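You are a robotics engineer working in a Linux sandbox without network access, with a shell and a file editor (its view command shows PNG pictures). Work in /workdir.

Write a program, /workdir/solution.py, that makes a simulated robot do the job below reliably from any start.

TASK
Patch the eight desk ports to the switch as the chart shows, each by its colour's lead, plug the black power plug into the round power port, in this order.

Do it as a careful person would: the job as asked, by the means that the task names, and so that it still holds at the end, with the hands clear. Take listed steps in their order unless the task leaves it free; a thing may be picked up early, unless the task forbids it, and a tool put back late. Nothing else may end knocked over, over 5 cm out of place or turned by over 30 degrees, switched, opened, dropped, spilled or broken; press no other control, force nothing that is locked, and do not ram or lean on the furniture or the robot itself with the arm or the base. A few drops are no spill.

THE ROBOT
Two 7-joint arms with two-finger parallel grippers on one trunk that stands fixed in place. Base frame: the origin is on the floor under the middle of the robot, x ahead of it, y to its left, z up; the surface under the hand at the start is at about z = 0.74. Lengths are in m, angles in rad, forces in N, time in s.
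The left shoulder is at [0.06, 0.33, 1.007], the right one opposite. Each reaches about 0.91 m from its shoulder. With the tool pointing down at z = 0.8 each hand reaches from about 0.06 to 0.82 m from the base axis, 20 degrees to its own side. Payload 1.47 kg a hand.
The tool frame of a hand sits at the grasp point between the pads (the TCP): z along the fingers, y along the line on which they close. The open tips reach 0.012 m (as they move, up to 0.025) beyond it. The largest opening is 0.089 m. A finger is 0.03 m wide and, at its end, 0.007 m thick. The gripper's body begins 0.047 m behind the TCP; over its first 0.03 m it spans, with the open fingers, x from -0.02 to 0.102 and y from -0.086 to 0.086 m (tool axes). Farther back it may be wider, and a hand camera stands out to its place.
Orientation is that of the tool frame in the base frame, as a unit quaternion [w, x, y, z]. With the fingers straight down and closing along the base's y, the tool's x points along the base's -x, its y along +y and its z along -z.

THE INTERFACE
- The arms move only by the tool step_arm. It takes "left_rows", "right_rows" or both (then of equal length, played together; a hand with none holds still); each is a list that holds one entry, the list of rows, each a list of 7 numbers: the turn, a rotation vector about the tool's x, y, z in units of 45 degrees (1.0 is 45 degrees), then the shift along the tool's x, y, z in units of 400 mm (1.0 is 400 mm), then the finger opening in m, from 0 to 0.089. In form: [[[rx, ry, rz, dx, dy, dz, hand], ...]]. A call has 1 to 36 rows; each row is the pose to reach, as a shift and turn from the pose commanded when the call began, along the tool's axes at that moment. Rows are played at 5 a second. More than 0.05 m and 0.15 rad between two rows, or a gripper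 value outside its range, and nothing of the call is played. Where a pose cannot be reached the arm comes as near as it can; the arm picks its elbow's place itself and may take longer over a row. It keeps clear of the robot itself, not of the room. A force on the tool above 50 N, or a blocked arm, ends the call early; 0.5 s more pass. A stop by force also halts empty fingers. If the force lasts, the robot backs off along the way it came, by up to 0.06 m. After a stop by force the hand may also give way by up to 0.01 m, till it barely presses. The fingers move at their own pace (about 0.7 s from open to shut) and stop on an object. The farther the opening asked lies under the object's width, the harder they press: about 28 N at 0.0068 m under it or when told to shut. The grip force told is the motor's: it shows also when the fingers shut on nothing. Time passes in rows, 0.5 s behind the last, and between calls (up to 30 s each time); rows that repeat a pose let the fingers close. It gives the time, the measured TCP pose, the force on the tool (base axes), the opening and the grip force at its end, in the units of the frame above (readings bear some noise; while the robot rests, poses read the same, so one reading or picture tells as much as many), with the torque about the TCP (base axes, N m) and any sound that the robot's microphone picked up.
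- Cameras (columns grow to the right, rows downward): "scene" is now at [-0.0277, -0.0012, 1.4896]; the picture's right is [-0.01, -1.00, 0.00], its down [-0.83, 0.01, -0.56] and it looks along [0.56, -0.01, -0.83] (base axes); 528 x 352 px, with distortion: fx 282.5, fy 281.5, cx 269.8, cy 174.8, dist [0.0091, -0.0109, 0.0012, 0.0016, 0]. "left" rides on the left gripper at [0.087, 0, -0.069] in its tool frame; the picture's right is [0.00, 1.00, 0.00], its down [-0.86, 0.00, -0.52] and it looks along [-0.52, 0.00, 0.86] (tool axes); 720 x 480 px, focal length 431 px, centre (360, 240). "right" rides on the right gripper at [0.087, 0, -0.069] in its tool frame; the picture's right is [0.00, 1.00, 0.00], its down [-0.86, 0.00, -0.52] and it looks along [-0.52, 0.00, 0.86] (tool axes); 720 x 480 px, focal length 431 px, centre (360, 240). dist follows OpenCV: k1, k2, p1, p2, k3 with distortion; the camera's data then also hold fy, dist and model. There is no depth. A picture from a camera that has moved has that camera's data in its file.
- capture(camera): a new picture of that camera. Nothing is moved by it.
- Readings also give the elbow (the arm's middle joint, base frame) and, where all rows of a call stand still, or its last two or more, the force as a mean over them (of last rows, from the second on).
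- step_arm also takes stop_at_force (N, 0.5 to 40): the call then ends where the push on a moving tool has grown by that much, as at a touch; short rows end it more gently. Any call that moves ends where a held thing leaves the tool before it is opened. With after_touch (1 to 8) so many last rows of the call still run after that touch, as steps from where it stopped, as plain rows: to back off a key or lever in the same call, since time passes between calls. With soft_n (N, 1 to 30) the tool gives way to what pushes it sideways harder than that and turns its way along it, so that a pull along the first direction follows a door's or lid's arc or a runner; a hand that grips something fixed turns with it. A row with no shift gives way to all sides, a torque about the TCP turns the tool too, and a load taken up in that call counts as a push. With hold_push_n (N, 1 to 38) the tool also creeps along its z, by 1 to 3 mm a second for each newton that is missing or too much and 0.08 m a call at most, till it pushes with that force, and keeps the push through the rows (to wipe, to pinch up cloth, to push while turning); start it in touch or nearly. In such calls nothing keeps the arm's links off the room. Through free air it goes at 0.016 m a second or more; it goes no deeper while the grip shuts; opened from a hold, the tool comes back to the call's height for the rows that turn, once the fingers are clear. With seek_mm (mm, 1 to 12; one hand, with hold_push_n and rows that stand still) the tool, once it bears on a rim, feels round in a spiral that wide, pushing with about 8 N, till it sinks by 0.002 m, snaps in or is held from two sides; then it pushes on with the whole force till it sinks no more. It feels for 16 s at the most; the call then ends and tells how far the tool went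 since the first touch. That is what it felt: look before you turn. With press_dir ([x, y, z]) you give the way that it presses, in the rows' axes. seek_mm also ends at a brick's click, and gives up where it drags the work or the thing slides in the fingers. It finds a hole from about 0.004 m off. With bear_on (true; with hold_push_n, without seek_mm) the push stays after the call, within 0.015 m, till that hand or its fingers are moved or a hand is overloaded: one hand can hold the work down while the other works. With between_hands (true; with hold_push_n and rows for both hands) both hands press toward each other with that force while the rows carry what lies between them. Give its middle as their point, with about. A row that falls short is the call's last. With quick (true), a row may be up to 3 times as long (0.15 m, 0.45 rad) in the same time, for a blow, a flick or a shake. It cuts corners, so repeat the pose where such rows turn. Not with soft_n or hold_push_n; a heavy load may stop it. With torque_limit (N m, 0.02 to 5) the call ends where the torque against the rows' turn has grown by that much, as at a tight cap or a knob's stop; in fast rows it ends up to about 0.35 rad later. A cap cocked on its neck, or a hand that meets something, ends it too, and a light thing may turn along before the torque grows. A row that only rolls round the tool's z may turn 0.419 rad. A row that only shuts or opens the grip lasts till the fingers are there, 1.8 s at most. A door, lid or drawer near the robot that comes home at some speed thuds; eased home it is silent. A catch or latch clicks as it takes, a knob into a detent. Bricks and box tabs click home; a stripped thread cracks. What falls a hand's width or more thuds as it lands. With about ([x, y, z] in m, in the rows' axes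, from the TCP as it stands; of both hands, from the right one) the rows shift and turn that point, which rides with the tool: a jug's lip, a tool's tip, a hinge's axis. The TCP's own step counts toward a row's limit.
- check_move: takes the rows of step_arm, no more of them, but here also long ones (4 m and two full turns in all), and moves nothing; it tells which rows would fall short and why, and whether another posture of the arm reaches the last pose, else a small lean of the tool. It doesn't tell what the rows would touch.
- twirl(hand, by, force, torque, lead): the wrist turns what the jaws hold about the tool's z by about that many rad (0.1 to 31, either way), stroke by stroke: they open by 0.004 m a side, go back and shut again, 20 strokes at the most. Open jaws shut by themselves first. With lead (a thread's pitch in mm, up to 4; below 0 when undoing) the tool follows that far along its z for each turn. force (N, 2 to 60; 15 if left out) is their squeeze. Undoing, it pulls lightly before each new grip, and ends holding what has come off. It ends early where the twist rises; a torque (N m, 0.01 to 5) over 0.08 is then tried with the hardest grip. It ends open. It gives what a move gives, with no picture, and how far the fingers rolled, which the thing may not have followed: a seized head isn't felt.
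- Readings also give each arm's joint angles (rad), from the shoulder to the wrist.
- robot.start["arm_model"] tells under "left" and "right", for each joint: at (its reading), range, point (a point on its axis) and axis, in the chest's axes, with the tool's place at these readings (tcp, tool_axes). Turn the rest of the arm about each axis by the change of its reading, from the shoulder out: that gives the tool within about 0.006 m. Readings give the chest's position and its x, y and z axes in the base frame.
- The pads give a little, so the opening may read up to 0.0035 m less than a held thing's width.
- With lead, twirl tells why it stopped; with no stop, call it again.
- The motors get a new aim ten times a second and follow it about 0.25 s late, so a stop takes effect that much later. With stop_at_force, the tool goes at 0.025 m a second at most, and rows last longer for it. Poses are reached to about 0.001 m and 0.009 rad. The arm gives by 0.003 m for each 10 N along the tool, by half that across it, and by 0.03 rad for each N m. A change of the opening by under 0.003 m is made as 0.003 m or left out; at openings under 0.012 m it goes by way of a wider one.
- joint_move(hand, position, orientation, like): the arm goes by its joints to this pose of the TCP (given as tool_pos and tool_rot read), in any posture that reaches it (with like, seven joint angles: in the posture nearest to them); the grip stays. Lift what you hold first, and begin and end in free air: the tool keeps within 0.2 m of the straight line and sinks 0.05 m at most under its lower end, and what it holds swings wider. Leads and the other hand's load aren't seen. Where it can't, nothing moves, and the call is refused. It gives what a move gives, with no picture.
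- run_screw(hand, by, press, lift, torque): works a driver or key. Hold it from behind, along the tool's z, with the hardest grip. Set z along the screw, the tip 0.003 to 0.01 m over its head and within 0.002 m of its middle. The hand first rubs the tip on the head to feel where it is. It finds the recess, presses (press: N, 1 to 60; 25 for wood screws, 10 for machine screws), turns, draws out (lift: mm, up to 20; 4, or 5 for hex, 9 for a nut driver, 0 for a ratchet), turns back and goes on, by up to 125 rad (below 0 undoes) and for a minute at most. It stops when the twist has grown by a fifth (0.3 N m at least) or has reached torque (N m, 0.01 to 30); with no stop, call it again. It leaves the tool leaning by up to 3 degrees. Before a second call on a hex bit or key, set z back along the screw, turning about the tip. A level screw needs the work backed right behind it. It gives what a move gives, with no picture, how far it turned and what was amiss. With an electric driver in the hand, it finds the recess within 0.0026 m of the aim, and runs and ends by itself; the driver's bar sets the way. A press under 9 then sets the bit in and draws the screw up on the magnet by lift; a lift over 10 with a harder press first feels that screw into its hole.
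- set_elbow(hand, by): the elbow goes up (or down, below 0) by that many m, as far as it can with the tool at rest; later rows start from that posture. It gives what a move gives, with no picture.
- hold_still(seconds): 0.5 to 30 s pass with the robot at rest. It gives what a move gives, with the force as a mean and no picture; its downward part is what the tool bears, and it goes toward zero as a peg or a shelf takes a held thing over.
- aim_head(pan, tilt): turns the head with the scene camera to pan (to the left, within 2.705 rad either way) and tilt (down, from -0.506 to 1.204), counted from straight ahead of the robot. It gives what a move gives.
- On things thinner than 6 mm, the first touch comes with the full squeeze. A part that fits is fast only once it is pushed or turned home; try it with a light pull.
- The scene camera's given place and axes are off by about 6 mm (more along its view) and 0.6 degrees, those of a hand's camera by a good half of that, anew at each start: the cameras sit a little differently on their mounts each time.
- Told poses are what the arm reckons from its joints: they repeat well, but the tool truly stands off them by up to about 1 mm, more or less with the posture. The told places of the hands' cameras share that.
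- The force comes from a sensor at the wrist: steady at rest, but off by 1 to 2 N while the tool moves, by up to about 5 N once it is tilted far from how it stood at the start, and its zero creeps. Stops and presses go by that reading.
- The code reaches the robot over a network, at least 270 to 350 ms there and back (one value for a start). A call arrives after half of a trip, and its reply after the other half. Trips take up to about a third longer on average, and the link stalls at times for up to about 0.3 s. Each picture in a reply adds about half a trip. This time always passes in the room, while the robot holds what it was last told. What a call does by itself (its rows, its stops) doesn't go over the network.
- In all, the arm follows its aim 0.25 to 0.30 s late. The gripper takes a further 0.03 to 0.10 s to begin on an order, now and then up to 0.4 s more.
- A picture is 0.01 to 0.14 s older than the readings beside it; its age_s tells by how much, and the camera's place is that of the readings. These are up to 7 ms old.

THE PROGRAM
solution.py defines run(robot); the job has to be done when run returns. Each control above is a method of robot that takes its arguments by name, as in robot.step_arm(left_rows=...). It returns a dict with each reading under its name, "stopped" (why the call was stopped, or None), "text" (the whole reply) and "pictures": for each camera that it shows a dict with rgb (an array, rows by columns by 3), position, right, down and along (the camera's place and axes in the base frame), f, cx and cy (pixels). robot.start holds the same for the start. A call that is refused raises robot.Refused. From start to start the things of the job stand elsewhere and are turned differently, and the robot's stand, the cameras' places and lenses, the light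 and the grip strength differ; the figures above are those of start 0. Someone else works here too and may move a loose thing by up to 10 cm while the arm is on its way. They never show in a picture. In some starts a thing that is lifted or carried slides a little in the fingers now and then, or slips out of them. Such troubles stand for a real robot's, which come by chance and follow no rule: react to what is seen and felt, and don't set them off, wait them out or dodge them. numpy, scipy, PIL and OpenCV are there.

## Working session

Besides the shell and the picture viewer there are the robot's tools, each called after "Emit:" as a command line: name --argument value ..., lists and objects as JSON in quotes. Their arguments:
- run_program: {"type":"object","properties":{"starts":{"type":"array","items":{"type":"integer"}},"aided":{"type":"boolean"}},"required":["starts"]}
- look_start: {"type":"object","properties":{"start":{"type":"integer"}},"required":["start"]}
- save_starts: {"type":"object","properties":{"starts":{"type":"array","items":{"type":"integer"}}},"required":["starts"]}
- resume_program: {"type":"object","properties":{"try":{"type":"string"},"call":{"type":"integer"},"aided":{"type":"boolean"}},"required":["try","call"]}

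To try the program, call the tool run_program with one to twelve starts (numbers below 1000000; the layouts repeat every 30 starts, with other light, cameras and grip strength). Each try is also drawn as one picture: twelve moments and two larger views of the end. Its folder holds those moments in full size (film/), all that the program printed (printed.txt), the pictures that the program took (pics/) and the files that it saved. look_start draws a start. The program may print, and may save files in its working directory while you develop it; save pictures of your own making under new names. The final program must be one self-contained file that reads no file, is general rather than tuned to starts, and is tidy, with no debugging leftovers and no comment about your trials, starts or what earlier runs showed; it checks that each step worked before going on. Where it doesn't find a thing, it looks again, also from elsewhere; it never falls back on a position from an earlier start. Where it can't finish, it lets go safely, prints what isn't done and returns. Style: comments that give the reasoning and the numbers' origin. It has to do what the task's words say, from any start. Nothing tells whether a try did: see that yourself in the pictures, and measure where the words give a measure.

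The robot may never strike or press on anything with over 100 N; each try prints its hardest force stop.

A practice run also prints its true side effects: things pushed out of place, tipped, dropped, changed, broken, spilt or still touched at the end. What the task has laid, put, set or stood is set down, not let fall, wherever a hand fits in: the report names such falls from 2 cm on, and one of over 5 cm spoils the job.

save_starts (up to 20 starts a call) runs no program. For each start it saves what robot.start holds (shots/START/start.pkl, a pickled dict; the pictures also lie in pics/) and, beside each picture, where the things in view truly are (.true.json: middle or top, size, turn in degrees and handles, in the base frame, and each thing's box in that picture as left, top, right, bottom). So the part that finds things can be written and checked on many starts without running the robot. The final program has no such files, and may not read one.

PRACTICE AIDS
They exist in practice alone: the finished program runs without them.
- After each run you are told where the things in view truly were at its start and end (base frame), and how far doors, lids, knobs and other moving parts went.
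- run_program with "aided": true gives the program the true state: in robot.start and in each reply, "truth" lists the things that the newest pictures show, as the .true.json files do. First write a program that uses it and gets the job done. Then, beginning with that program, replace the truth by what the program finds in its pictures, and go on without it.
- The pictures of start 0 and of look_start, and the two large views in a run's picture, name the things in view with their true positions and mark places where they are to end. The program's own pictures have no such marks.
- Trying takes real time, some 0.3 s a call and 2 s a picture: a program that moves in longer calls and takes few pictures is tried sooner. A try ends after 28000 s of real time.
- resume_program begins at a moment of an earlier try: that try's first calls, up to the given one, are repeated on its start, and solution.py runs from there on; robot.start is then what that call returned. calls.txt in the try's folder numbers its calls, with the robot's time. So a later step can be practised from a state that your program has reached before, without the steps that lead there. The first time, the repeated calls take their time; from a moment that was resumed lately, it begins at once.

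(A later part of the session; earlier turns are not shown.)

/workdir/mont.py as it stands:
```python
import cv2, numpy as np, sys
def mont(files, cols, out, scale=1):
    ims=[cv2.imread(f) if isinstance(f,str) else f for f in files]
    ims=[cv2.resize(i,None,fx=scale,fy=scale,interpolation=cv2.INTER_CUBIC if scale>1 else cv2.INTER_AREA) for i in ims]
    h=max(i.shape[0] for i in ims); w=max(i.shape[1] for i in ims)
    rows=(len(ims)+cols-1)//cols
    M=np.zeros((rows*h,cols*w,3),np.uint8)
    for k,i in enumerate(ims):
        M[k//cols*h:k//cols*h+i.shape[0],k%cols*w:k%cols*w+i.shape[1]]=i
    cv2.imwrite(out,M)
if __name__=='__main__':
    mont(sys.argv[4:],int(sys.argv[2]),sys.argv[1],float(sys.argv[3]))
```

View /workdir/v/a.png

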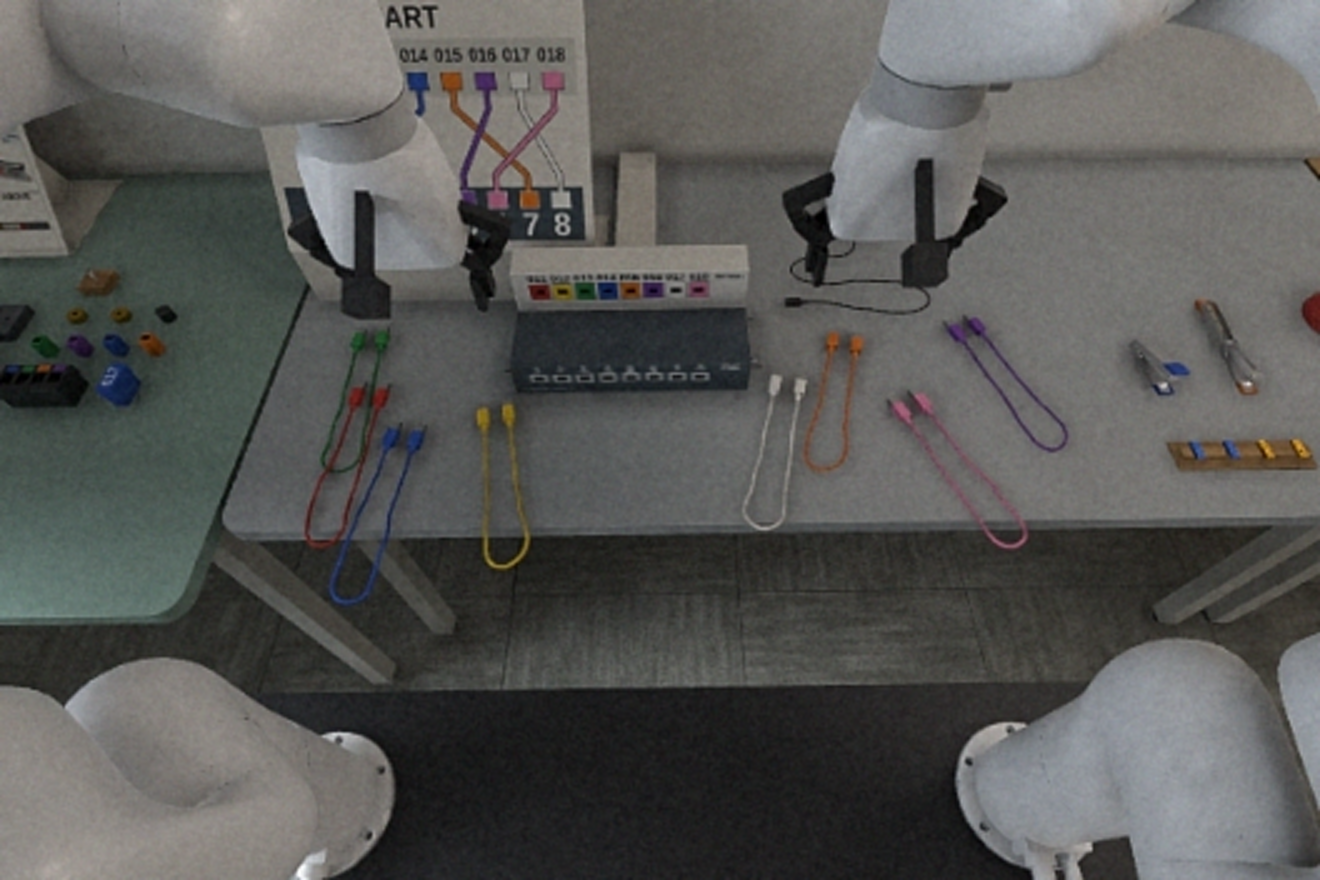

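View /workdir/v/b.png

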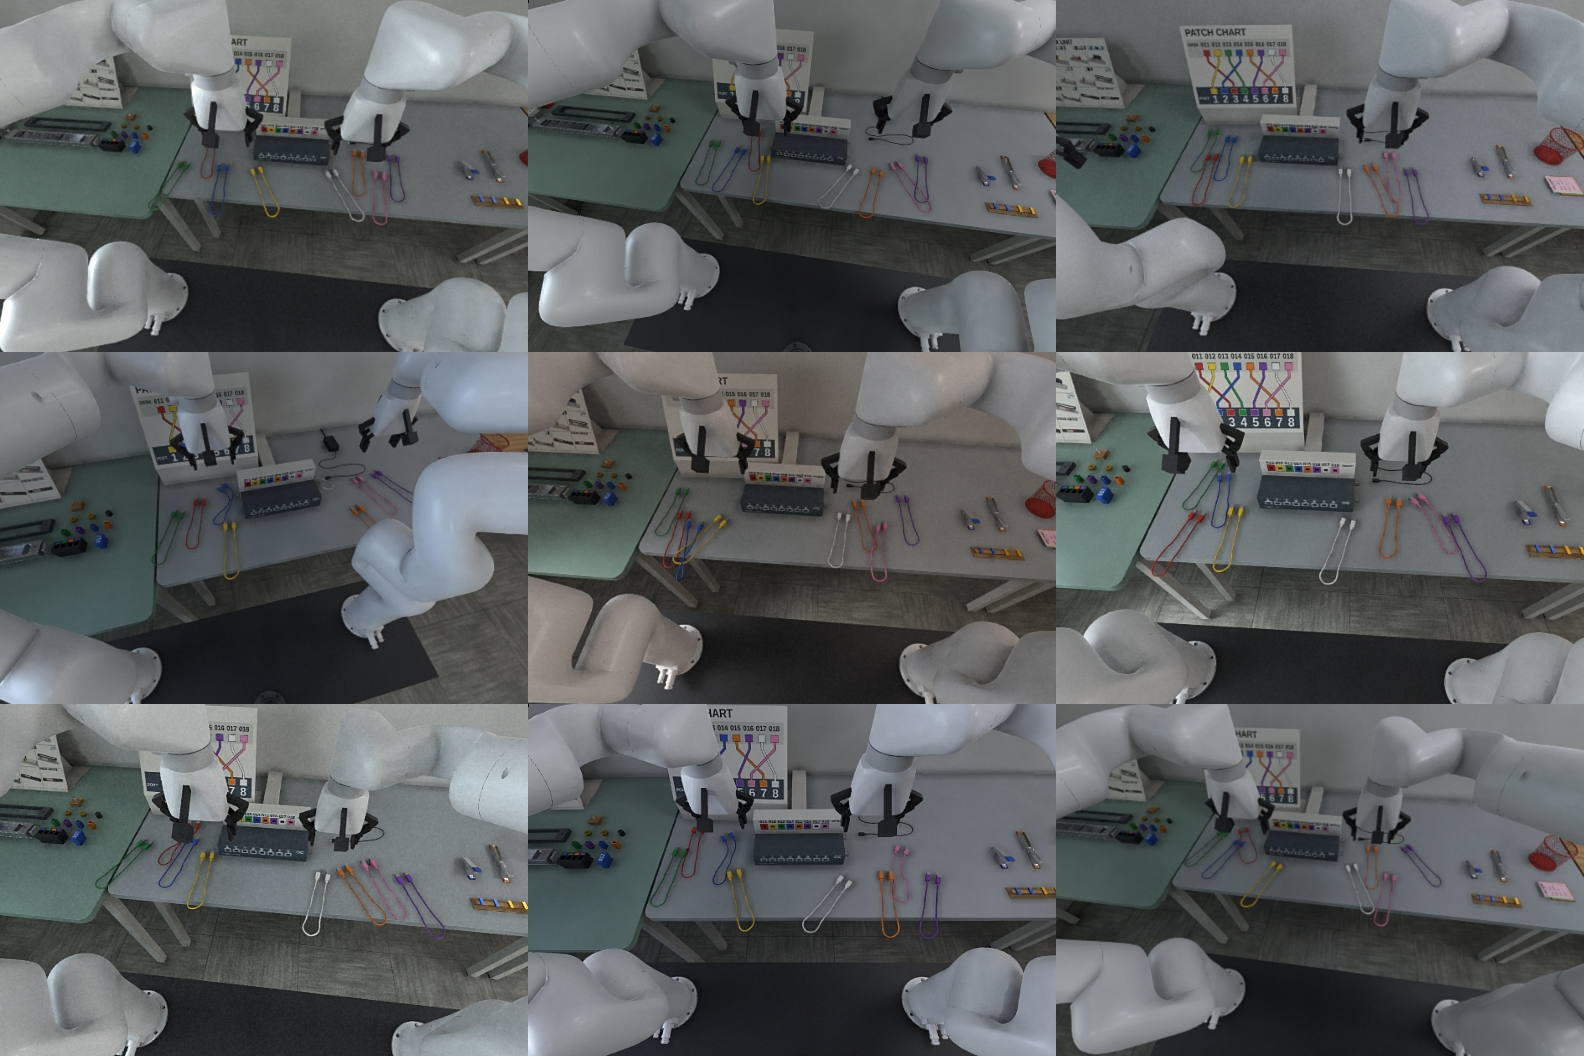

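View /workdir/v/c.png

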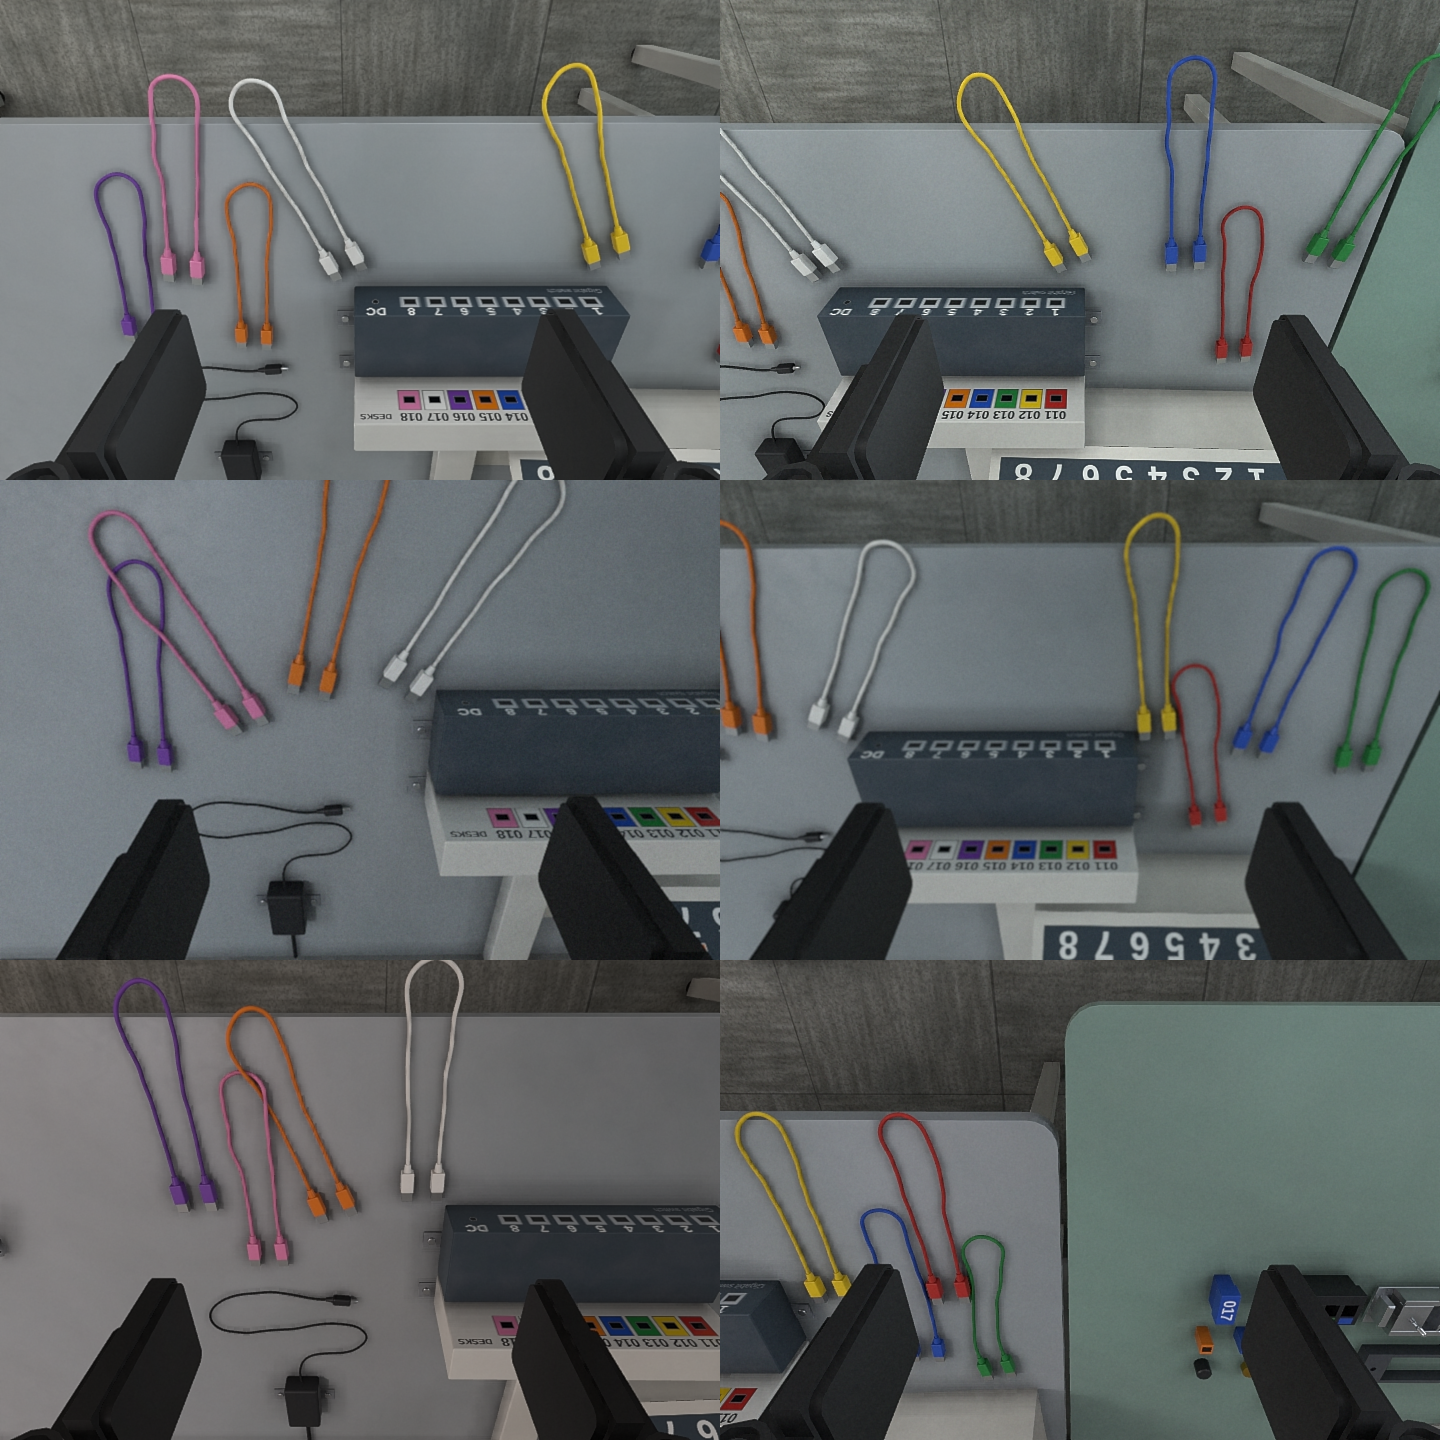

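```bash
cd /workdir; python3 mont.py v/b.png 3 1 shots/{10,11,12,13,14,15,16,17,18,19}/pics/000_scene.png;  python3 mont.py v/c.png 3 1 shots/{20,21,22,23,24,25,26,27,28,29}/pics/000_scene.png
python3 - <<'E'
import json,pickle,collections
names=collections.Counter()
for s in range(30):
    st=pickle.load(open(f'shots/{s}/start.pkl','rb'))
    print(s,st['left_tool_pos'],st['left_tool_rot'],st['right_tool_pos'],st['right_tool_rot'],st['head pan, tilt'],st['chest position'],[ (round(p['f']),p['rgb'].shape[:2], p.get('model')) for p in st['pictures'].values()])
    for c in ['scene','left','right']:
        t=json.load(open(f'shots/{s}/pics/000_{c}.true.json'))
        for th in t['things']: names[th['name']]+=1
print(names)
E
```

```text
0 [0.4143, 0.2066, 1.0612] [0.0, -0.001, 1.0, -0.001] [0.4279, -0.1761, 1.0715] [0.002, -0.002, 1.0, 0.0] [-0.016, 0.976] [-0.0001, -0.0, 1.0071] [(282, (352, 528), 'radial'), (431, (480, 720), None), (431, (480, 720), None)]
1 [0.3597, 0.1566, 1.1017] [0.0, -0.002, 1.0, 0.0] [0.3625, -0.1463, 1.0914] [0.001, -0.004, 1.0, 0.0] [0.113, 0.935] [-0.0, 0.0, 1.0069] [(231, (352, 528), 'radial'), (431, (480, 720), None), (431, (480, 720), None)]
2 [0.3655, 0.1424, 1.0978] [-0.001, -0.002, 1.0, 0.0] [0.4236, -0.186, 1.0833] [0.0, 0.0, 1.0, -0.001] [0.143, 0.979] [-0.0002, 0.0001, 1.0069] [(219, (352, 528), 'radial'), (431, (480, 720), None), (431, (480, 720), None)]
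3 [0.2845, 0.6617, 1.058] [0.0, -0.001, 1.0, -0.001] [0.3785, -0.1012, 1.089] [0.0, 0.0, 1.0, 0.0] [0.073, 0.963] [0.0002, -0.0, 1.0069] [(238, (352, 528), 'radial'), (431, (480, 720), None), (431, (480, 720), None)]
4 [0.4626, 0.0182, 1.081] [0.001, -0.001, 1.0, 0.0] [0.4616, -0.4655, 1.0503] [0.002, 0.0, 1.0, 0.001] [-0.232, 0.983] [0.0001, -0.0, 1.007] [(231, (352, 528), 'radial'), (431, (480, 720), None), (431, (480, 720), None)]
5 [0.4128, 0.209, 1.0963] [0.001, -0.001, 1.0, 0.0] [0.3772, -0.1043, 1.0864] [0.001, -0.001, 1.0, 0.001] [0.072, 0.962] [0.0001, -0.0, 1.0069] [(246, (352, 528), 'radial'), (431, (480, 720), None), (431, (480, 720), None)]
6 [0.3876, 0.2536, 1.1003] [0.001, -0.001, 1.0, -0.002] [0.4448, -0.1293, 1.0447] [0.0, 0.0, 1.0, 0.0] [0.063, 0.976] [-0.0003, -0.0, 1.007] [(285, (352, 528), 'radial'), (431, (480, 720), None), (431, (480, 720), None)]
7 [0.353, 0.1697, 1.1079] [0.0, 0.0, 1.0, 0.0] [0.4528, -0.0954, 1.006] [0.0, 0.0, 1.0, 0.0] [0.106, 0.951] [0.0, 0.0001, 1.0068] [(276, (352, 528), 'radial'), (431, (480, 720), None), (431, (480, 720), None)]
8 [0.425, 0.1839, 1.0325] [0.0, -0.001, 1.0, 0.0] [0.3622, -0.1489, 1.0861] [0.0, 0.0, 1.0, 0.0] [0.003, 1.014] [0.0001, -0.0001, 1.007] [(263, (352, 528), 'radial'), (431, (480, 720), None), (431, (480, 720), None)]
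9 [0.4159, 0.2821, 1.0719] [-0.001, 0.0, 1.0, 0.0] [0.4597, -0.0528, 1.036] [0.0, 0.0, 1.0, 0.0] [0.133, 0.948] [0.0, -0.0001, 1.0071] [(230, (352, 528), 'radial'), (431, (480, 720), None), (431, (480, 720), None)]
10 [0.4073, 0.2207, 1.0701] [0.001, 0.0, 1.0, 0.0] [0.3587, -0.1576, 1.0946] [0.0, -0.001, 1.0, 0.0] [-0.014, 0.89] [0.0, -0.0001, 1.0069] [(270, (352, 528), 'radial'), (431, (480, 720), None), (431, (480, 720), None)]
11 [0.4625, 0.2591, 1.0524] [0.0, 0.0, 1.0, 0.0] [0.4518, -0.6662, 1.0476] [0.001, 0.001, 1.0, 0.001] [0.068, 0.901] [0.0001, 0.0, 1.0069] [(257, (352, 528), 'radial'), (431, (480, 720), None), (431, (480, 720), None)]
12 [0.4312, 0.1681, 1.0063] [0.0, -0.001, 1.0, 0.0] [0.41, -0.2145, 1.0469] [-0.001, 0.0, 1.0, -0.004] [-0.152, 0.986] [0.0001, -0.0002, 1.0069] [(241, (352, 528), 'radial'), (431, (480, 720), None), (431, (480, 720), None)]
13 [0.4115, 0.2124, 1.0542] [0.0, 0.001, 1.0, 0.0] [0.355, -0.1658, 1.1072] [0.0, 0.0, 1.0, 0.0] [-0.01, 1.038] [-0.0001, -0.0, 1.007] [(284, (352, 528), 'radial'), (431, (480, 720), None), (431, (480, 720), None)]
14 [0.4539, 0.2819, 1.0036] [0.0, -0.001, 1.0, 0.0] [0.4584, -0.0649, 1.0379] [0.0, 0.0, 1.0, 0.0] [0.157, 1.03] [0.0, 0.0, 1.007] [(244, (352, 528), 'radial'), (431, (480, 720), None), (431, (480, 720), None)]
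15 [0.4566, 0.3733, 1.0153] [0.0, 0.0, 1.0, 0.0] [0.4627, -0.015, 1.0589] [0.0, 0.0, 1.0, 0.0] [0.344, 0.965] [-0.0, 0.0001, 1.007] [(277, (352, 528), 'radial'), (431, (480, 720), None), (431, (480, 720), None)]
16 [0.4305, 0.1676, 1.0069] [0.0, 0.001, 1.0, 0.0] [0.4376, -0.1524, 1.0487] [0.002, 0.001, 1.0, 0.0] [0.154, 1.042] [0.0001, -0.0, 1.0069] [(221, (352, 528), 'radial'), (431, (480, 720), None), (431, (480, 720), None)]
17 [0.4348, 0.4188, 1.1077] [0.0, 0.001, 1.0, -0.001] [0.4621, -0.0217, 1.094] [-0.001, -0.001, 1.0, 0.0] [0.161, 0.895] [0.0001, 0.0001, 1.0069] [(270, (352, 528), 'radial'), (431, (480, 720), None), (431, (480, 720), None)]
18 [0.4146, 0.2058, 1.0886] [0.0, 0.0, 1.0, 0.0] [0.3654, -0.1416, 1.0984] [0.0, 0.0, 1.0, 0.0] [0.15, 1.056] [-0.0001, 0.0001, 1.0069] [(217, (352, 528), 'radial'), (431, (480, 720), None), (431, (480, 720), None)]
19 [0.3715, 0.2755, 1.0793] [0.001, 0.0, 1.0, 0.0] [0.4405, -0.1421, 1.0338] [0.0, 0.0, 1.0, 0.0] [0.063, 0.965] [-0.0001, 0.0001, 1.007] [(220, (352, 528), 'radial'), (431, (480, 720), None), (431, (480, 720), None)]
20 [0.3545, 0.1659, 1.1083] [0.0, 0.0, 1.0, 0.0] [0.3837, -0.0786, 1.0764] [-0.001, 0.001, 1.0, 0.0] [0.023, 0.955] [-0.0, 0.0, 1.0071] [(228, (352, 528), 'radial'), (431, (480, 720), None), (431, (480, 720), None)]
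21 [0.4337, 0.2487, 1.0938] [0.0, 0.0, 1.0, -0.001] [0.4398, -0.1469, 1.0626] [0.001, 0.001, 1.0, 0.0] [-0.031, 0.962] [0.0001, 0.0, 1.0072] [(257, (352, 528), 'radial'), (431, (480, 720), None), (431, (480, 720), None)]
22 [0.499, 0.3347, 1.0061] [0.0, -0.002, 1.0, 0.0] [0.3879, -0.0546, 1.0896] [0.0, 0.0, 1.0, 0.0] [0.281, 0.993] [0.0, 0.0002, 1.0068] [(252, (352, 528), 'radial'), (431, (480, 720), None), (431, (480, 720), None)]
23 [0.3133, 0.64, 1.0694] [0.0, 0.001, 1.0, 0.0] [0.379, -0.0993, 1.083] [0.0, 0.001, 1.0, 0.0] [0.07, 0.735] [-0.0001, -0.0, 1.0072] [(222, (352, 528), 'radial'), (431, (480, 720), None), (431, (480, 720), None)]
24 [0.4408, 0.2858, 1.0017] [0.001, 0.0, 1.0, -0.001] [0.372, -0.1204, 1.1028] [-0.001, 0.0, 1.0, 0.0] [0.124, 0.998] [0.0001, 0.0, 1.0071] [(223, (352, 528), 'radial'), (431, (480, 720), None), (431, (480, 720), None)]
25 [0.3181, 0.6363, 1.1053] [0.0, 0.0, 1.0, 0.0] [0.4481, -0.1158, 1.0288] [0.0, 0.0, 1.0, 0.0] [-0.052, 0.944] [0.0001, 0.0, 1.0069] [(219, (352, 528), 'radial'), (431, (480, 720), None), (431, (480, 720), None)]
26 [0.439, 0.1475, 1.0221] [0.0, -0.002, 1.0, -0.001] [0.4351, -0.1587, 1.0513] [0.001, 0.0, 1.0, 0.0] [0.047, 1.068] [0.0001, -0.0001, 1.0069] [(269, (352, 528), 'radial'), (431, (480, 720), None), (431, (480, 720), None)]
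27 [0.4299, 0.1726, 1.074] [0.0, -0.002, 1.0, 0.001] [0.4665, -0.2286, 1.0] [0.0, 0.0, 1.0, -0.001] [-0.073, 0.998] [0.0003, 0.0001, 1.007] [(278, (352, 528), 'radial'), (431, (480, 720), None), (431, (480, 720), None)]
28 [0.4028, 0.2281, 1.0449] [0.0, 0.0, 1.0, 0.0] [0.3668, -0.1372, 1.0992] [0.0, -0.001, 1.0, -0.001] [0.07, 0.956] [0.0, -0.0001, 1.007] [(214, (352, 528), 'radial'), (431, (480, 720), None), (431, (480, 720), None)]
29 [0.4601, 0.2344, 1.0786] [0.0, 0.0, 1.0, 0.0] [0.431, -0.1672, 1.0275] [0.0, -0.001, 1.0, -0.001] [0.103, 0.939] [-0.0001, -0.0, 1.0069] [(274, (352, 528), 'radial'), (431, (480, 720), None), (431, (480, 720), None)]
Counter({'red plug': 180, 'yellow plug': 180, 'blue plug': 180, 'orange plug': 180, 'green plug': 177, 'red patch lead': 90, 'yellow patch lead': 90, 'green patch lead': 90, 'blue patch lead': 90, 'orange patch lead': 90, 'purple patch lead': 90, 'purple plug': 3})
```

View /workdir/v/b.png

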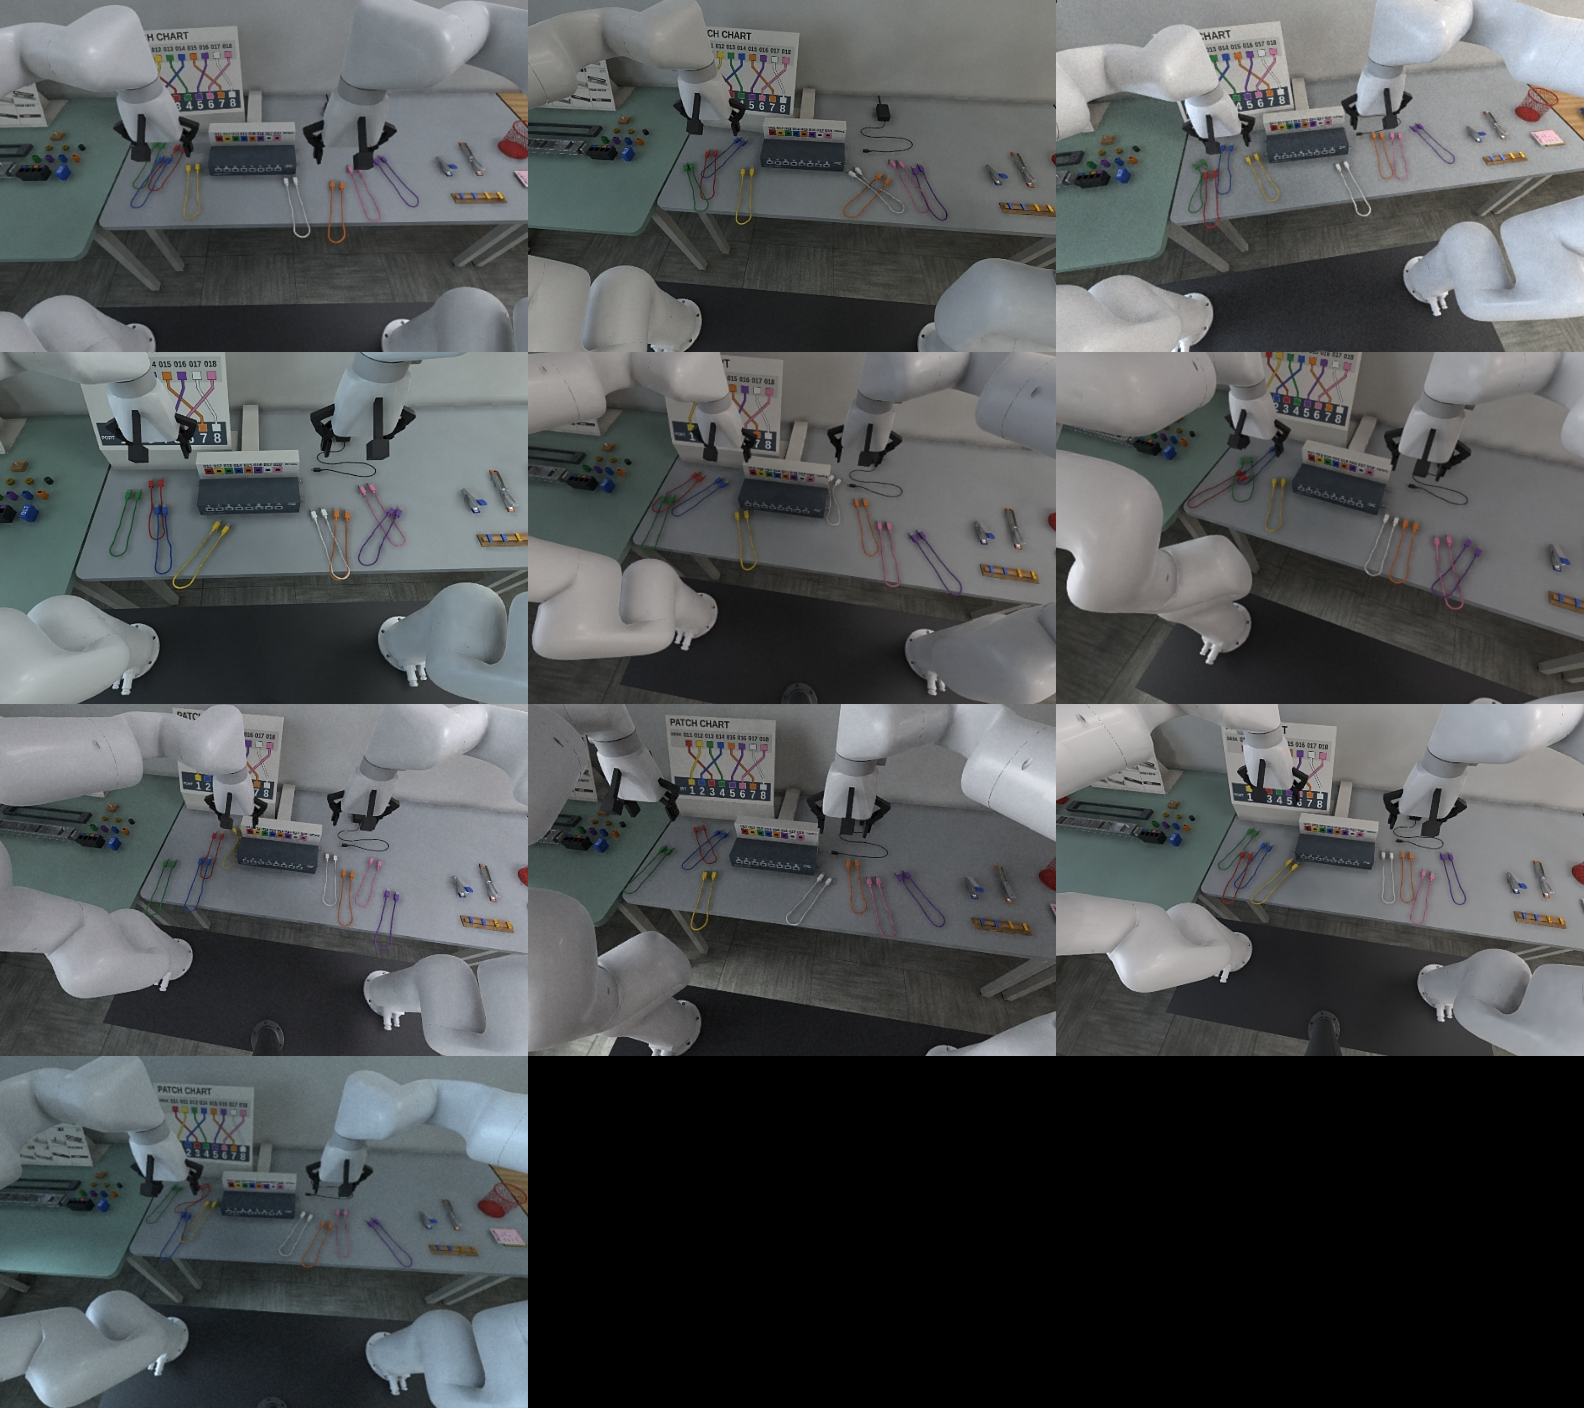

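View /workdir/v/c.png

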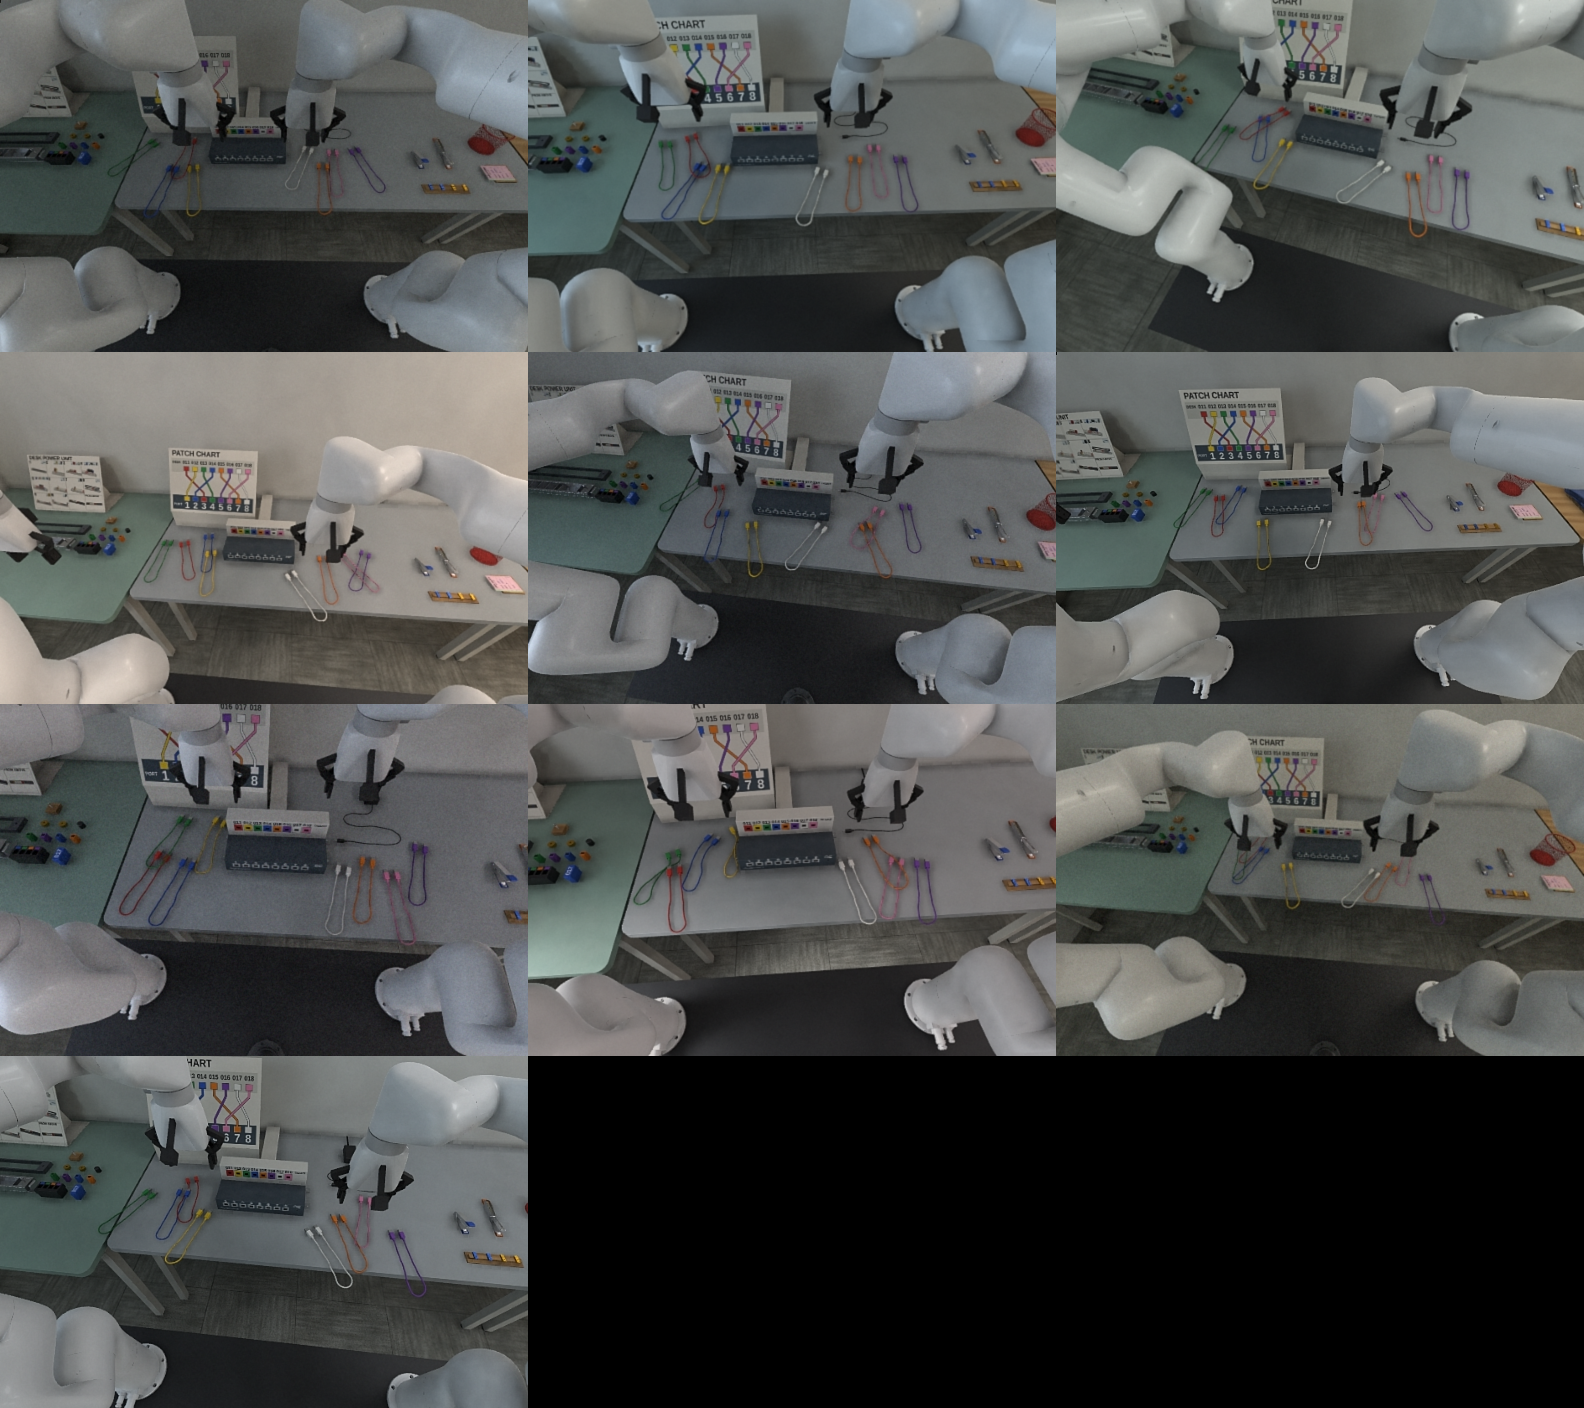

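```bash
cd /workdir; mkdir -p dev; cat > dev/base.py <<'E'
import numpy as np, cv2, pickle, time
from scipy.spatial.transform import Rotation as Rot

def quat_mat(q):
    return Rot.from_quat([q[1], q[2], q[3], q[0]]).as_matrix()
def mat_quat(R):
    x, y, z, w = Rot.from_matrix(R).as_quat()
    return [float(w), float(x), float(y), float(z)]
def Rz(a): return Rot.from_euler('z', a).as_matrix()
def Ry(a): return Rot.from_euler('y', a).as_matrix()
def Rx(a): return Rot.from_euler('x', a).as_matrix()
DOWN = np.diag([-1., 1., -1.])
def tool(yaw=0., pitch=0., flip=False):
    """pitch>0: fingers point forward (heading yaw) and down"""
    R = Rz(yaw) @ Ry(-pitch) @ DOWN
    return R @ Rz(np.pi) if flip else R

class Bot:
    def __init__(s, robot):
        s.r = robot; s.last = robot.start; s.cmd = {}; s.grip = {}; s.n = 0
        for h in ('left', 'right'):
            s.cmd[h] = s.pose(h); s.grip[h] = min(0.089, s.last[h + '_gripper_width'])
    def pose(s, h):
        return np.array(s.last[h + '_tool_pos'], float), quat_mat(s.last[h + '_tool_rot'])
    def rows(s, h, poses):
        p0, R0 = s.cmd[h]
        return [[*(Rot.from_matrix(R0.T @ R).as_rotvec() / (np.pi / 4)).tolist(), *(R0.T @ (p - p0) / 0.4).tolist(), float(g)] for p, R, g in poses]
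    def path(s, h, ways, step=0.04, turn=0.13):
        p0, R0 = s.cmd[h]; g0 = s.grip[h]; out = []
        for w in ways:
            p, R, g = w
            p = p0 if p is None else np.array(p, float); R = R0 if R is None else R; g = g0 if g is None else g
            rv = Rot.from_matrix(R0.T @ R).as_rotvec()
            n = max(1, int(np.ceil(max(np.linalg.norm(p - p0) / step, np.linalg.norm(rv) / turn))))
            for k in range(1, n + 1):
                out.append((p0 + (p - p0) * k / n, R0 @ Rot.from_rotvec(rv * k / n).as_matrix(), g))
            p0, R0, g0 = p, R, g
        return out
    def go(s, h, ways, step=0.04, turn=0.13, **kw):
        poses = s.path(h, ways, step, turn)
        while poses:
            part, poses = poses[:36], poses[36:]
            s.last = s.r.step_arm(**{h + '_rows': [s.rows(h, part)]}, **kw)
            s.cmd[h] = part[-1][:2]; s.grip[h] = part[-1][2]
            p, R = s.pose(h)
            e = np.linalg.norm(p - s.cmd[h][0]); a = np.linalg.norm(Rot.from_matrix(R.T @ s.cmd[h][1]).as_rotvec())
            print(f"go {h} t={s.last['clock']} p={p} err={e:.4f} {a:.4f} F={s.last[h+'_contact_force']} w={s.last[h+'_gripper_width']} stop={s.last['stopped']} pics={list(s.last.get('pictures',{}))} q={s.last[h+'_joint angles']}")
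            if s.last['stopped'] or e > 0.004:
                print(s.last['text'])
                s.cmd[h] = (p, R); return False
        return True
    def cap(s, cam, name):
        r = s.r.capture(camera=cam)
        pickle.dump(r, open(name + '.pkl', 'wb'))
        cv2.imwrite(name + '.png', r['pictures'][cam]['rgb'][:, :, ::-1])
        return r
E
cat > dev/e1.py <<'E'
def run(robot):
    b = Bot(robot)
    print([k for k in dir(robot) if not k.startswith('_')])
    print(robot.start.get('truth'))
    b.go('left', [([0.30, 0.55, 1.08], None, None)])
    print(b.last['text']); print(b.last.keys())
    b.go('right', [([0.35, -0.45, 1.08], None, None)])
    r = b.cap('scene', 's1'); print(r['text']); print(r.keys()); print(r.get('truth'))
    b.go('right', [([0.40, 0.03, 0.95], tool(0, 0.5), None)])
    b.cap('right', 'r1')
    b.go('right', [([0.47, 0.03, 0.87], tool(0, 0.7), None)])
    b.cap('right', 'r2')
    b.go('right', [([0.51, -0.05, 0.83], tool(0, 0.6), None)])
    b.cap('right', 'r3')
    b.cap('scene', 's2')
    b.go('right', [([0.45, -0.05, 0.95], tool(0, 0.3), None), ([0.60, 0.03, 0.92], tool(0, 0.6), None)])
    b.cap('right', 'r4')
    b.go('right', [([0.60, -0.24, 0.95], tool(0, 0), None), ([0.63, -0.245, 0.79], None, None)])
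    b.cap('right', 'r5')
    b.go('right', [([0.72, -0.2, 0.82], tool(0, 0), None)])
    b.cap('right', 'r6')
    b.go('right', [([0.5, -0.3, 1.0], tool(0, 0), None)])
    b.go('left', [([0.5, 0.25, 0.95], tool(0, 0), None), ([0.51, 0.227, 0.79], None, None)])
    b.cap('left', 'l1')
    b.go('left', [([0.45, 0.227, 0.80], tool(0,0.3), None)])
    b.cap('left', 'l2')
    b.go('left', [([0.5, 0.25, 1.0], tool(0,0.9), None)])
    b.cap('left', 'l3')
    b.cap('scene', 's3')
E
cat dev/base.py dev/e1.py > solution.py
```

```text
(no output)
```

Emit:
run_program --starts '[0]' --aided true

```text
start 0: the program ran to its end; ended at 40 s after 24 calls; force stops 0; side effects: none; picture: runs/004_start0/film.png
truly, at the start (base frame, m): red patch lead middle [0.423, 0.407, 0.743]; red plug middle [0.546, 0.416, 0.746], turned -93.0 degrees; red plug middle [0.545, 0.383, 0.746], turned -94.0 degrees; yellow patch lead middle [0.391, 0.204, 0.742]; yellow plug middle [0.508, 0.243, 0.746], turned -79.0 degrees; yellow plug middle [0.514, 0.211, 0.746], turned -79.0 degrees; green patch lead middle [0.524, 0.417, 0.743]; green plug middle [0.644, 0.438, 0.746], turned -89.0 degrees; green plug middle [0.648, 0.405, 0.746], turned -88.0 degrees; blue patch lead middle [0.356, 0.356, 0.74]; blue plug middle [0.479, 0.356, 0.746], turned -97.0 degrees; blue plug middle [0.475, 0.324, 0.746], turned -97.0 degrees; orange patch lead middle [0.51, -0.211, 0.743]; orange plug middle [0.632, -0.229, 0.746], turned -106.0 degrees; orange plug middle [0.623, -0.261, 0.746], turned -106.0 degrees; purple patch lead middle [0.536, -0.459, 0.743]
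truly, at the end (base frame, m): red patch lead middle [0.423, 0.407, 0.743]; red plug middle [0.546, 0.416, 0.746], turned -93.0 degrees; red plug middle [0.545, 0.383, 0.746], turned -94.0 degrees; yellow patch lead middle [0.391, 0.204, 0.742]; yellow plug middle [0.508, 0.243, 0.746], turned -79.0 degrees; yellow plug middle [0.514, 0.211, 0.746], turned -79.0 degrees; green patch lead middle [0.524, 0.417, 0.743]; green plug middle [0.644, 0.438, 0.746], turned -89.0 degrees; blue patch lead middle [0.356, 0.356, 0.74]; blue plug middle [0.479, 0.356, 0.746], turned -97.0 degrees; blue plug middle [0.475, 0.324, 0.746], turned -97.0 degrees; orange patch lead middle [0.51, -0.211, 0.743]; orange plug middle [0.632, -0.229, 0.746], turned -106.0 degrees; orange plug middle [0.623, -0.261, 0.746], turned -106.0 degrees; purple patch lead middle [0.536, -0.459, 0.743]; purple plug middle [0.646, -0.403, 0.746], turned -71.0 degrees
4, 0.012, 0.046], 'yaw': -97.0, 'tilt': 90, 'foot_top_z': [0.74, 0.752]}, {'name': 'blue plug', 'centre': [0.475, 0.324, 0.746], 'size': [0.014, 0.012, 0.046], 'yaw': -97.0, 'tilt': 90, 'foot_top_z': [0.74, 0.752]}, {'name': 'orange patch lead', 'centre': [0.51, -0.211, 0.743], 'corners': [[0.429, -0.206, 0.742], [0.603, -0.255, 0.746], [0.612, -0.223, 0.746], [0.433, -0.171, 0.742]], 'top_z': 0.746}, {'name': 'orange plug', 'centre': [0.632, -0.229, 0.746], 'size': [0.014, 0.012, 0.046], 'yaw': -106.0, 'tilt': 90, 'foot_top_z': [0.74, 0.752]}, {'name': 'orange plug', 'centre': [0.623, -0.261, 0.746], 'size': [0.014, 0.012, 0.046], 'yaw': -106.0, 'tilt': 90, 'foot_top_z': [0.74, 0.752]}, {'name': 'purple patch lead', 'centre': [0.536, -0.459, 0.743], 'corners': [[0.449, -0.47, 0.742], [0.466, -0.502, 0.742], [0.637, -0.441, 0.746], [0.626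, -0.41, 0.746]], 'top_z': 0.746}]
go right t=10.9 p=[0.4007 0.0284 0.9499] err=0.0017 0.0059 F=[-0.2, -0.6, -1.1] w=0.0887 stop=None pics=[] q=[1.386, -0.073, -0.442, 2.274, -0.66, 0.74, -1.747]
go right t=13.8 p=[0.4695 0.03   0.8707] err=0.0009 0.0021 F=[-0.2, -0.9, -1.6] w=0.0887 stop=None pics=[] q=[1.381, 0.239, -0.588, 2.243, -1.094, 0.417, -1.344]
go right t=15.9 p=[ 0.5098 -0.0507  0.8295] err=0.0009 0.0056 F=[-0.3, -0.9, -1.4] w=0.0887 stop=None pics=[] q=[1.166, 0.293, -0.623, 2.313, -1.075, 0.182, -1.508]
go right t=19.7 p=[0.5999 0.0296 0.9203] err=0.0005 0.0093 F=[-0.2, -0.9, -1.0] w=0.0887 stop=None pics=[] q=[1.061, 0.419, -0.459, 1.873, -0.424, 0.452, -2.112]
go right t=23.6 p=[ 0.6292 -0.2453  0.79  ] err=0.0009 0.0045 F=[-0.2, 0.2, -0.2] w=0.0887 stop=None pics=[] q=[0.267, 0.578, -0.134, 1.784, 0.099, 0.789, -3.054]
go right t=25.6 p=[ 0.72   -0.2002  0.8205] err=0.0005 0.0060 F=[0.1, 0.5, 0.4] w=0.0887 stop=None pics=[] q=[0.227, 0.869, -0.051, 1.18, 0.038, 1.096, -2.962]
go right t=29.4 p=[ 0.4998 -0.3003  0.9999] err=0.0004 0.0057 F=[-0.1, 0.2, 0.2] w=0.0887 stop=None pics=[] q=[0.147, -0.115, -0.073, 2.073, -0.014, 1.185, -3.06]
go left t=33.5 p=[0.5109 0.2269 0.7903] err=0.0010 0.0028 F=[-0.3, 0.3, 0.2] w=0.0887 stop=None pics=[] q=[2.147, -0.843, -1.841, 2.187, -1.033, 0.991, -2.215]
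go left t=35.7 p=[0.4503 0.2263 0.8002] err=0.0008 0.0046 F=[0.6, -0.2, 0.5] w=0.0887 stop=None pics=[] q=[1.805, -0.613, -1.632, 2.594, -1.384, 0.642, -1.859]
go left t=38.3 p=[0.5003 0.2493 1.0012] err=0.0014 0.0029 F=[1.6, -0.5, 0.9] w=0.0887 stop=None pics=[] q=[1.187, -0.838, -0.927, 2.672, -1.707, 0.71, -1.719]
```

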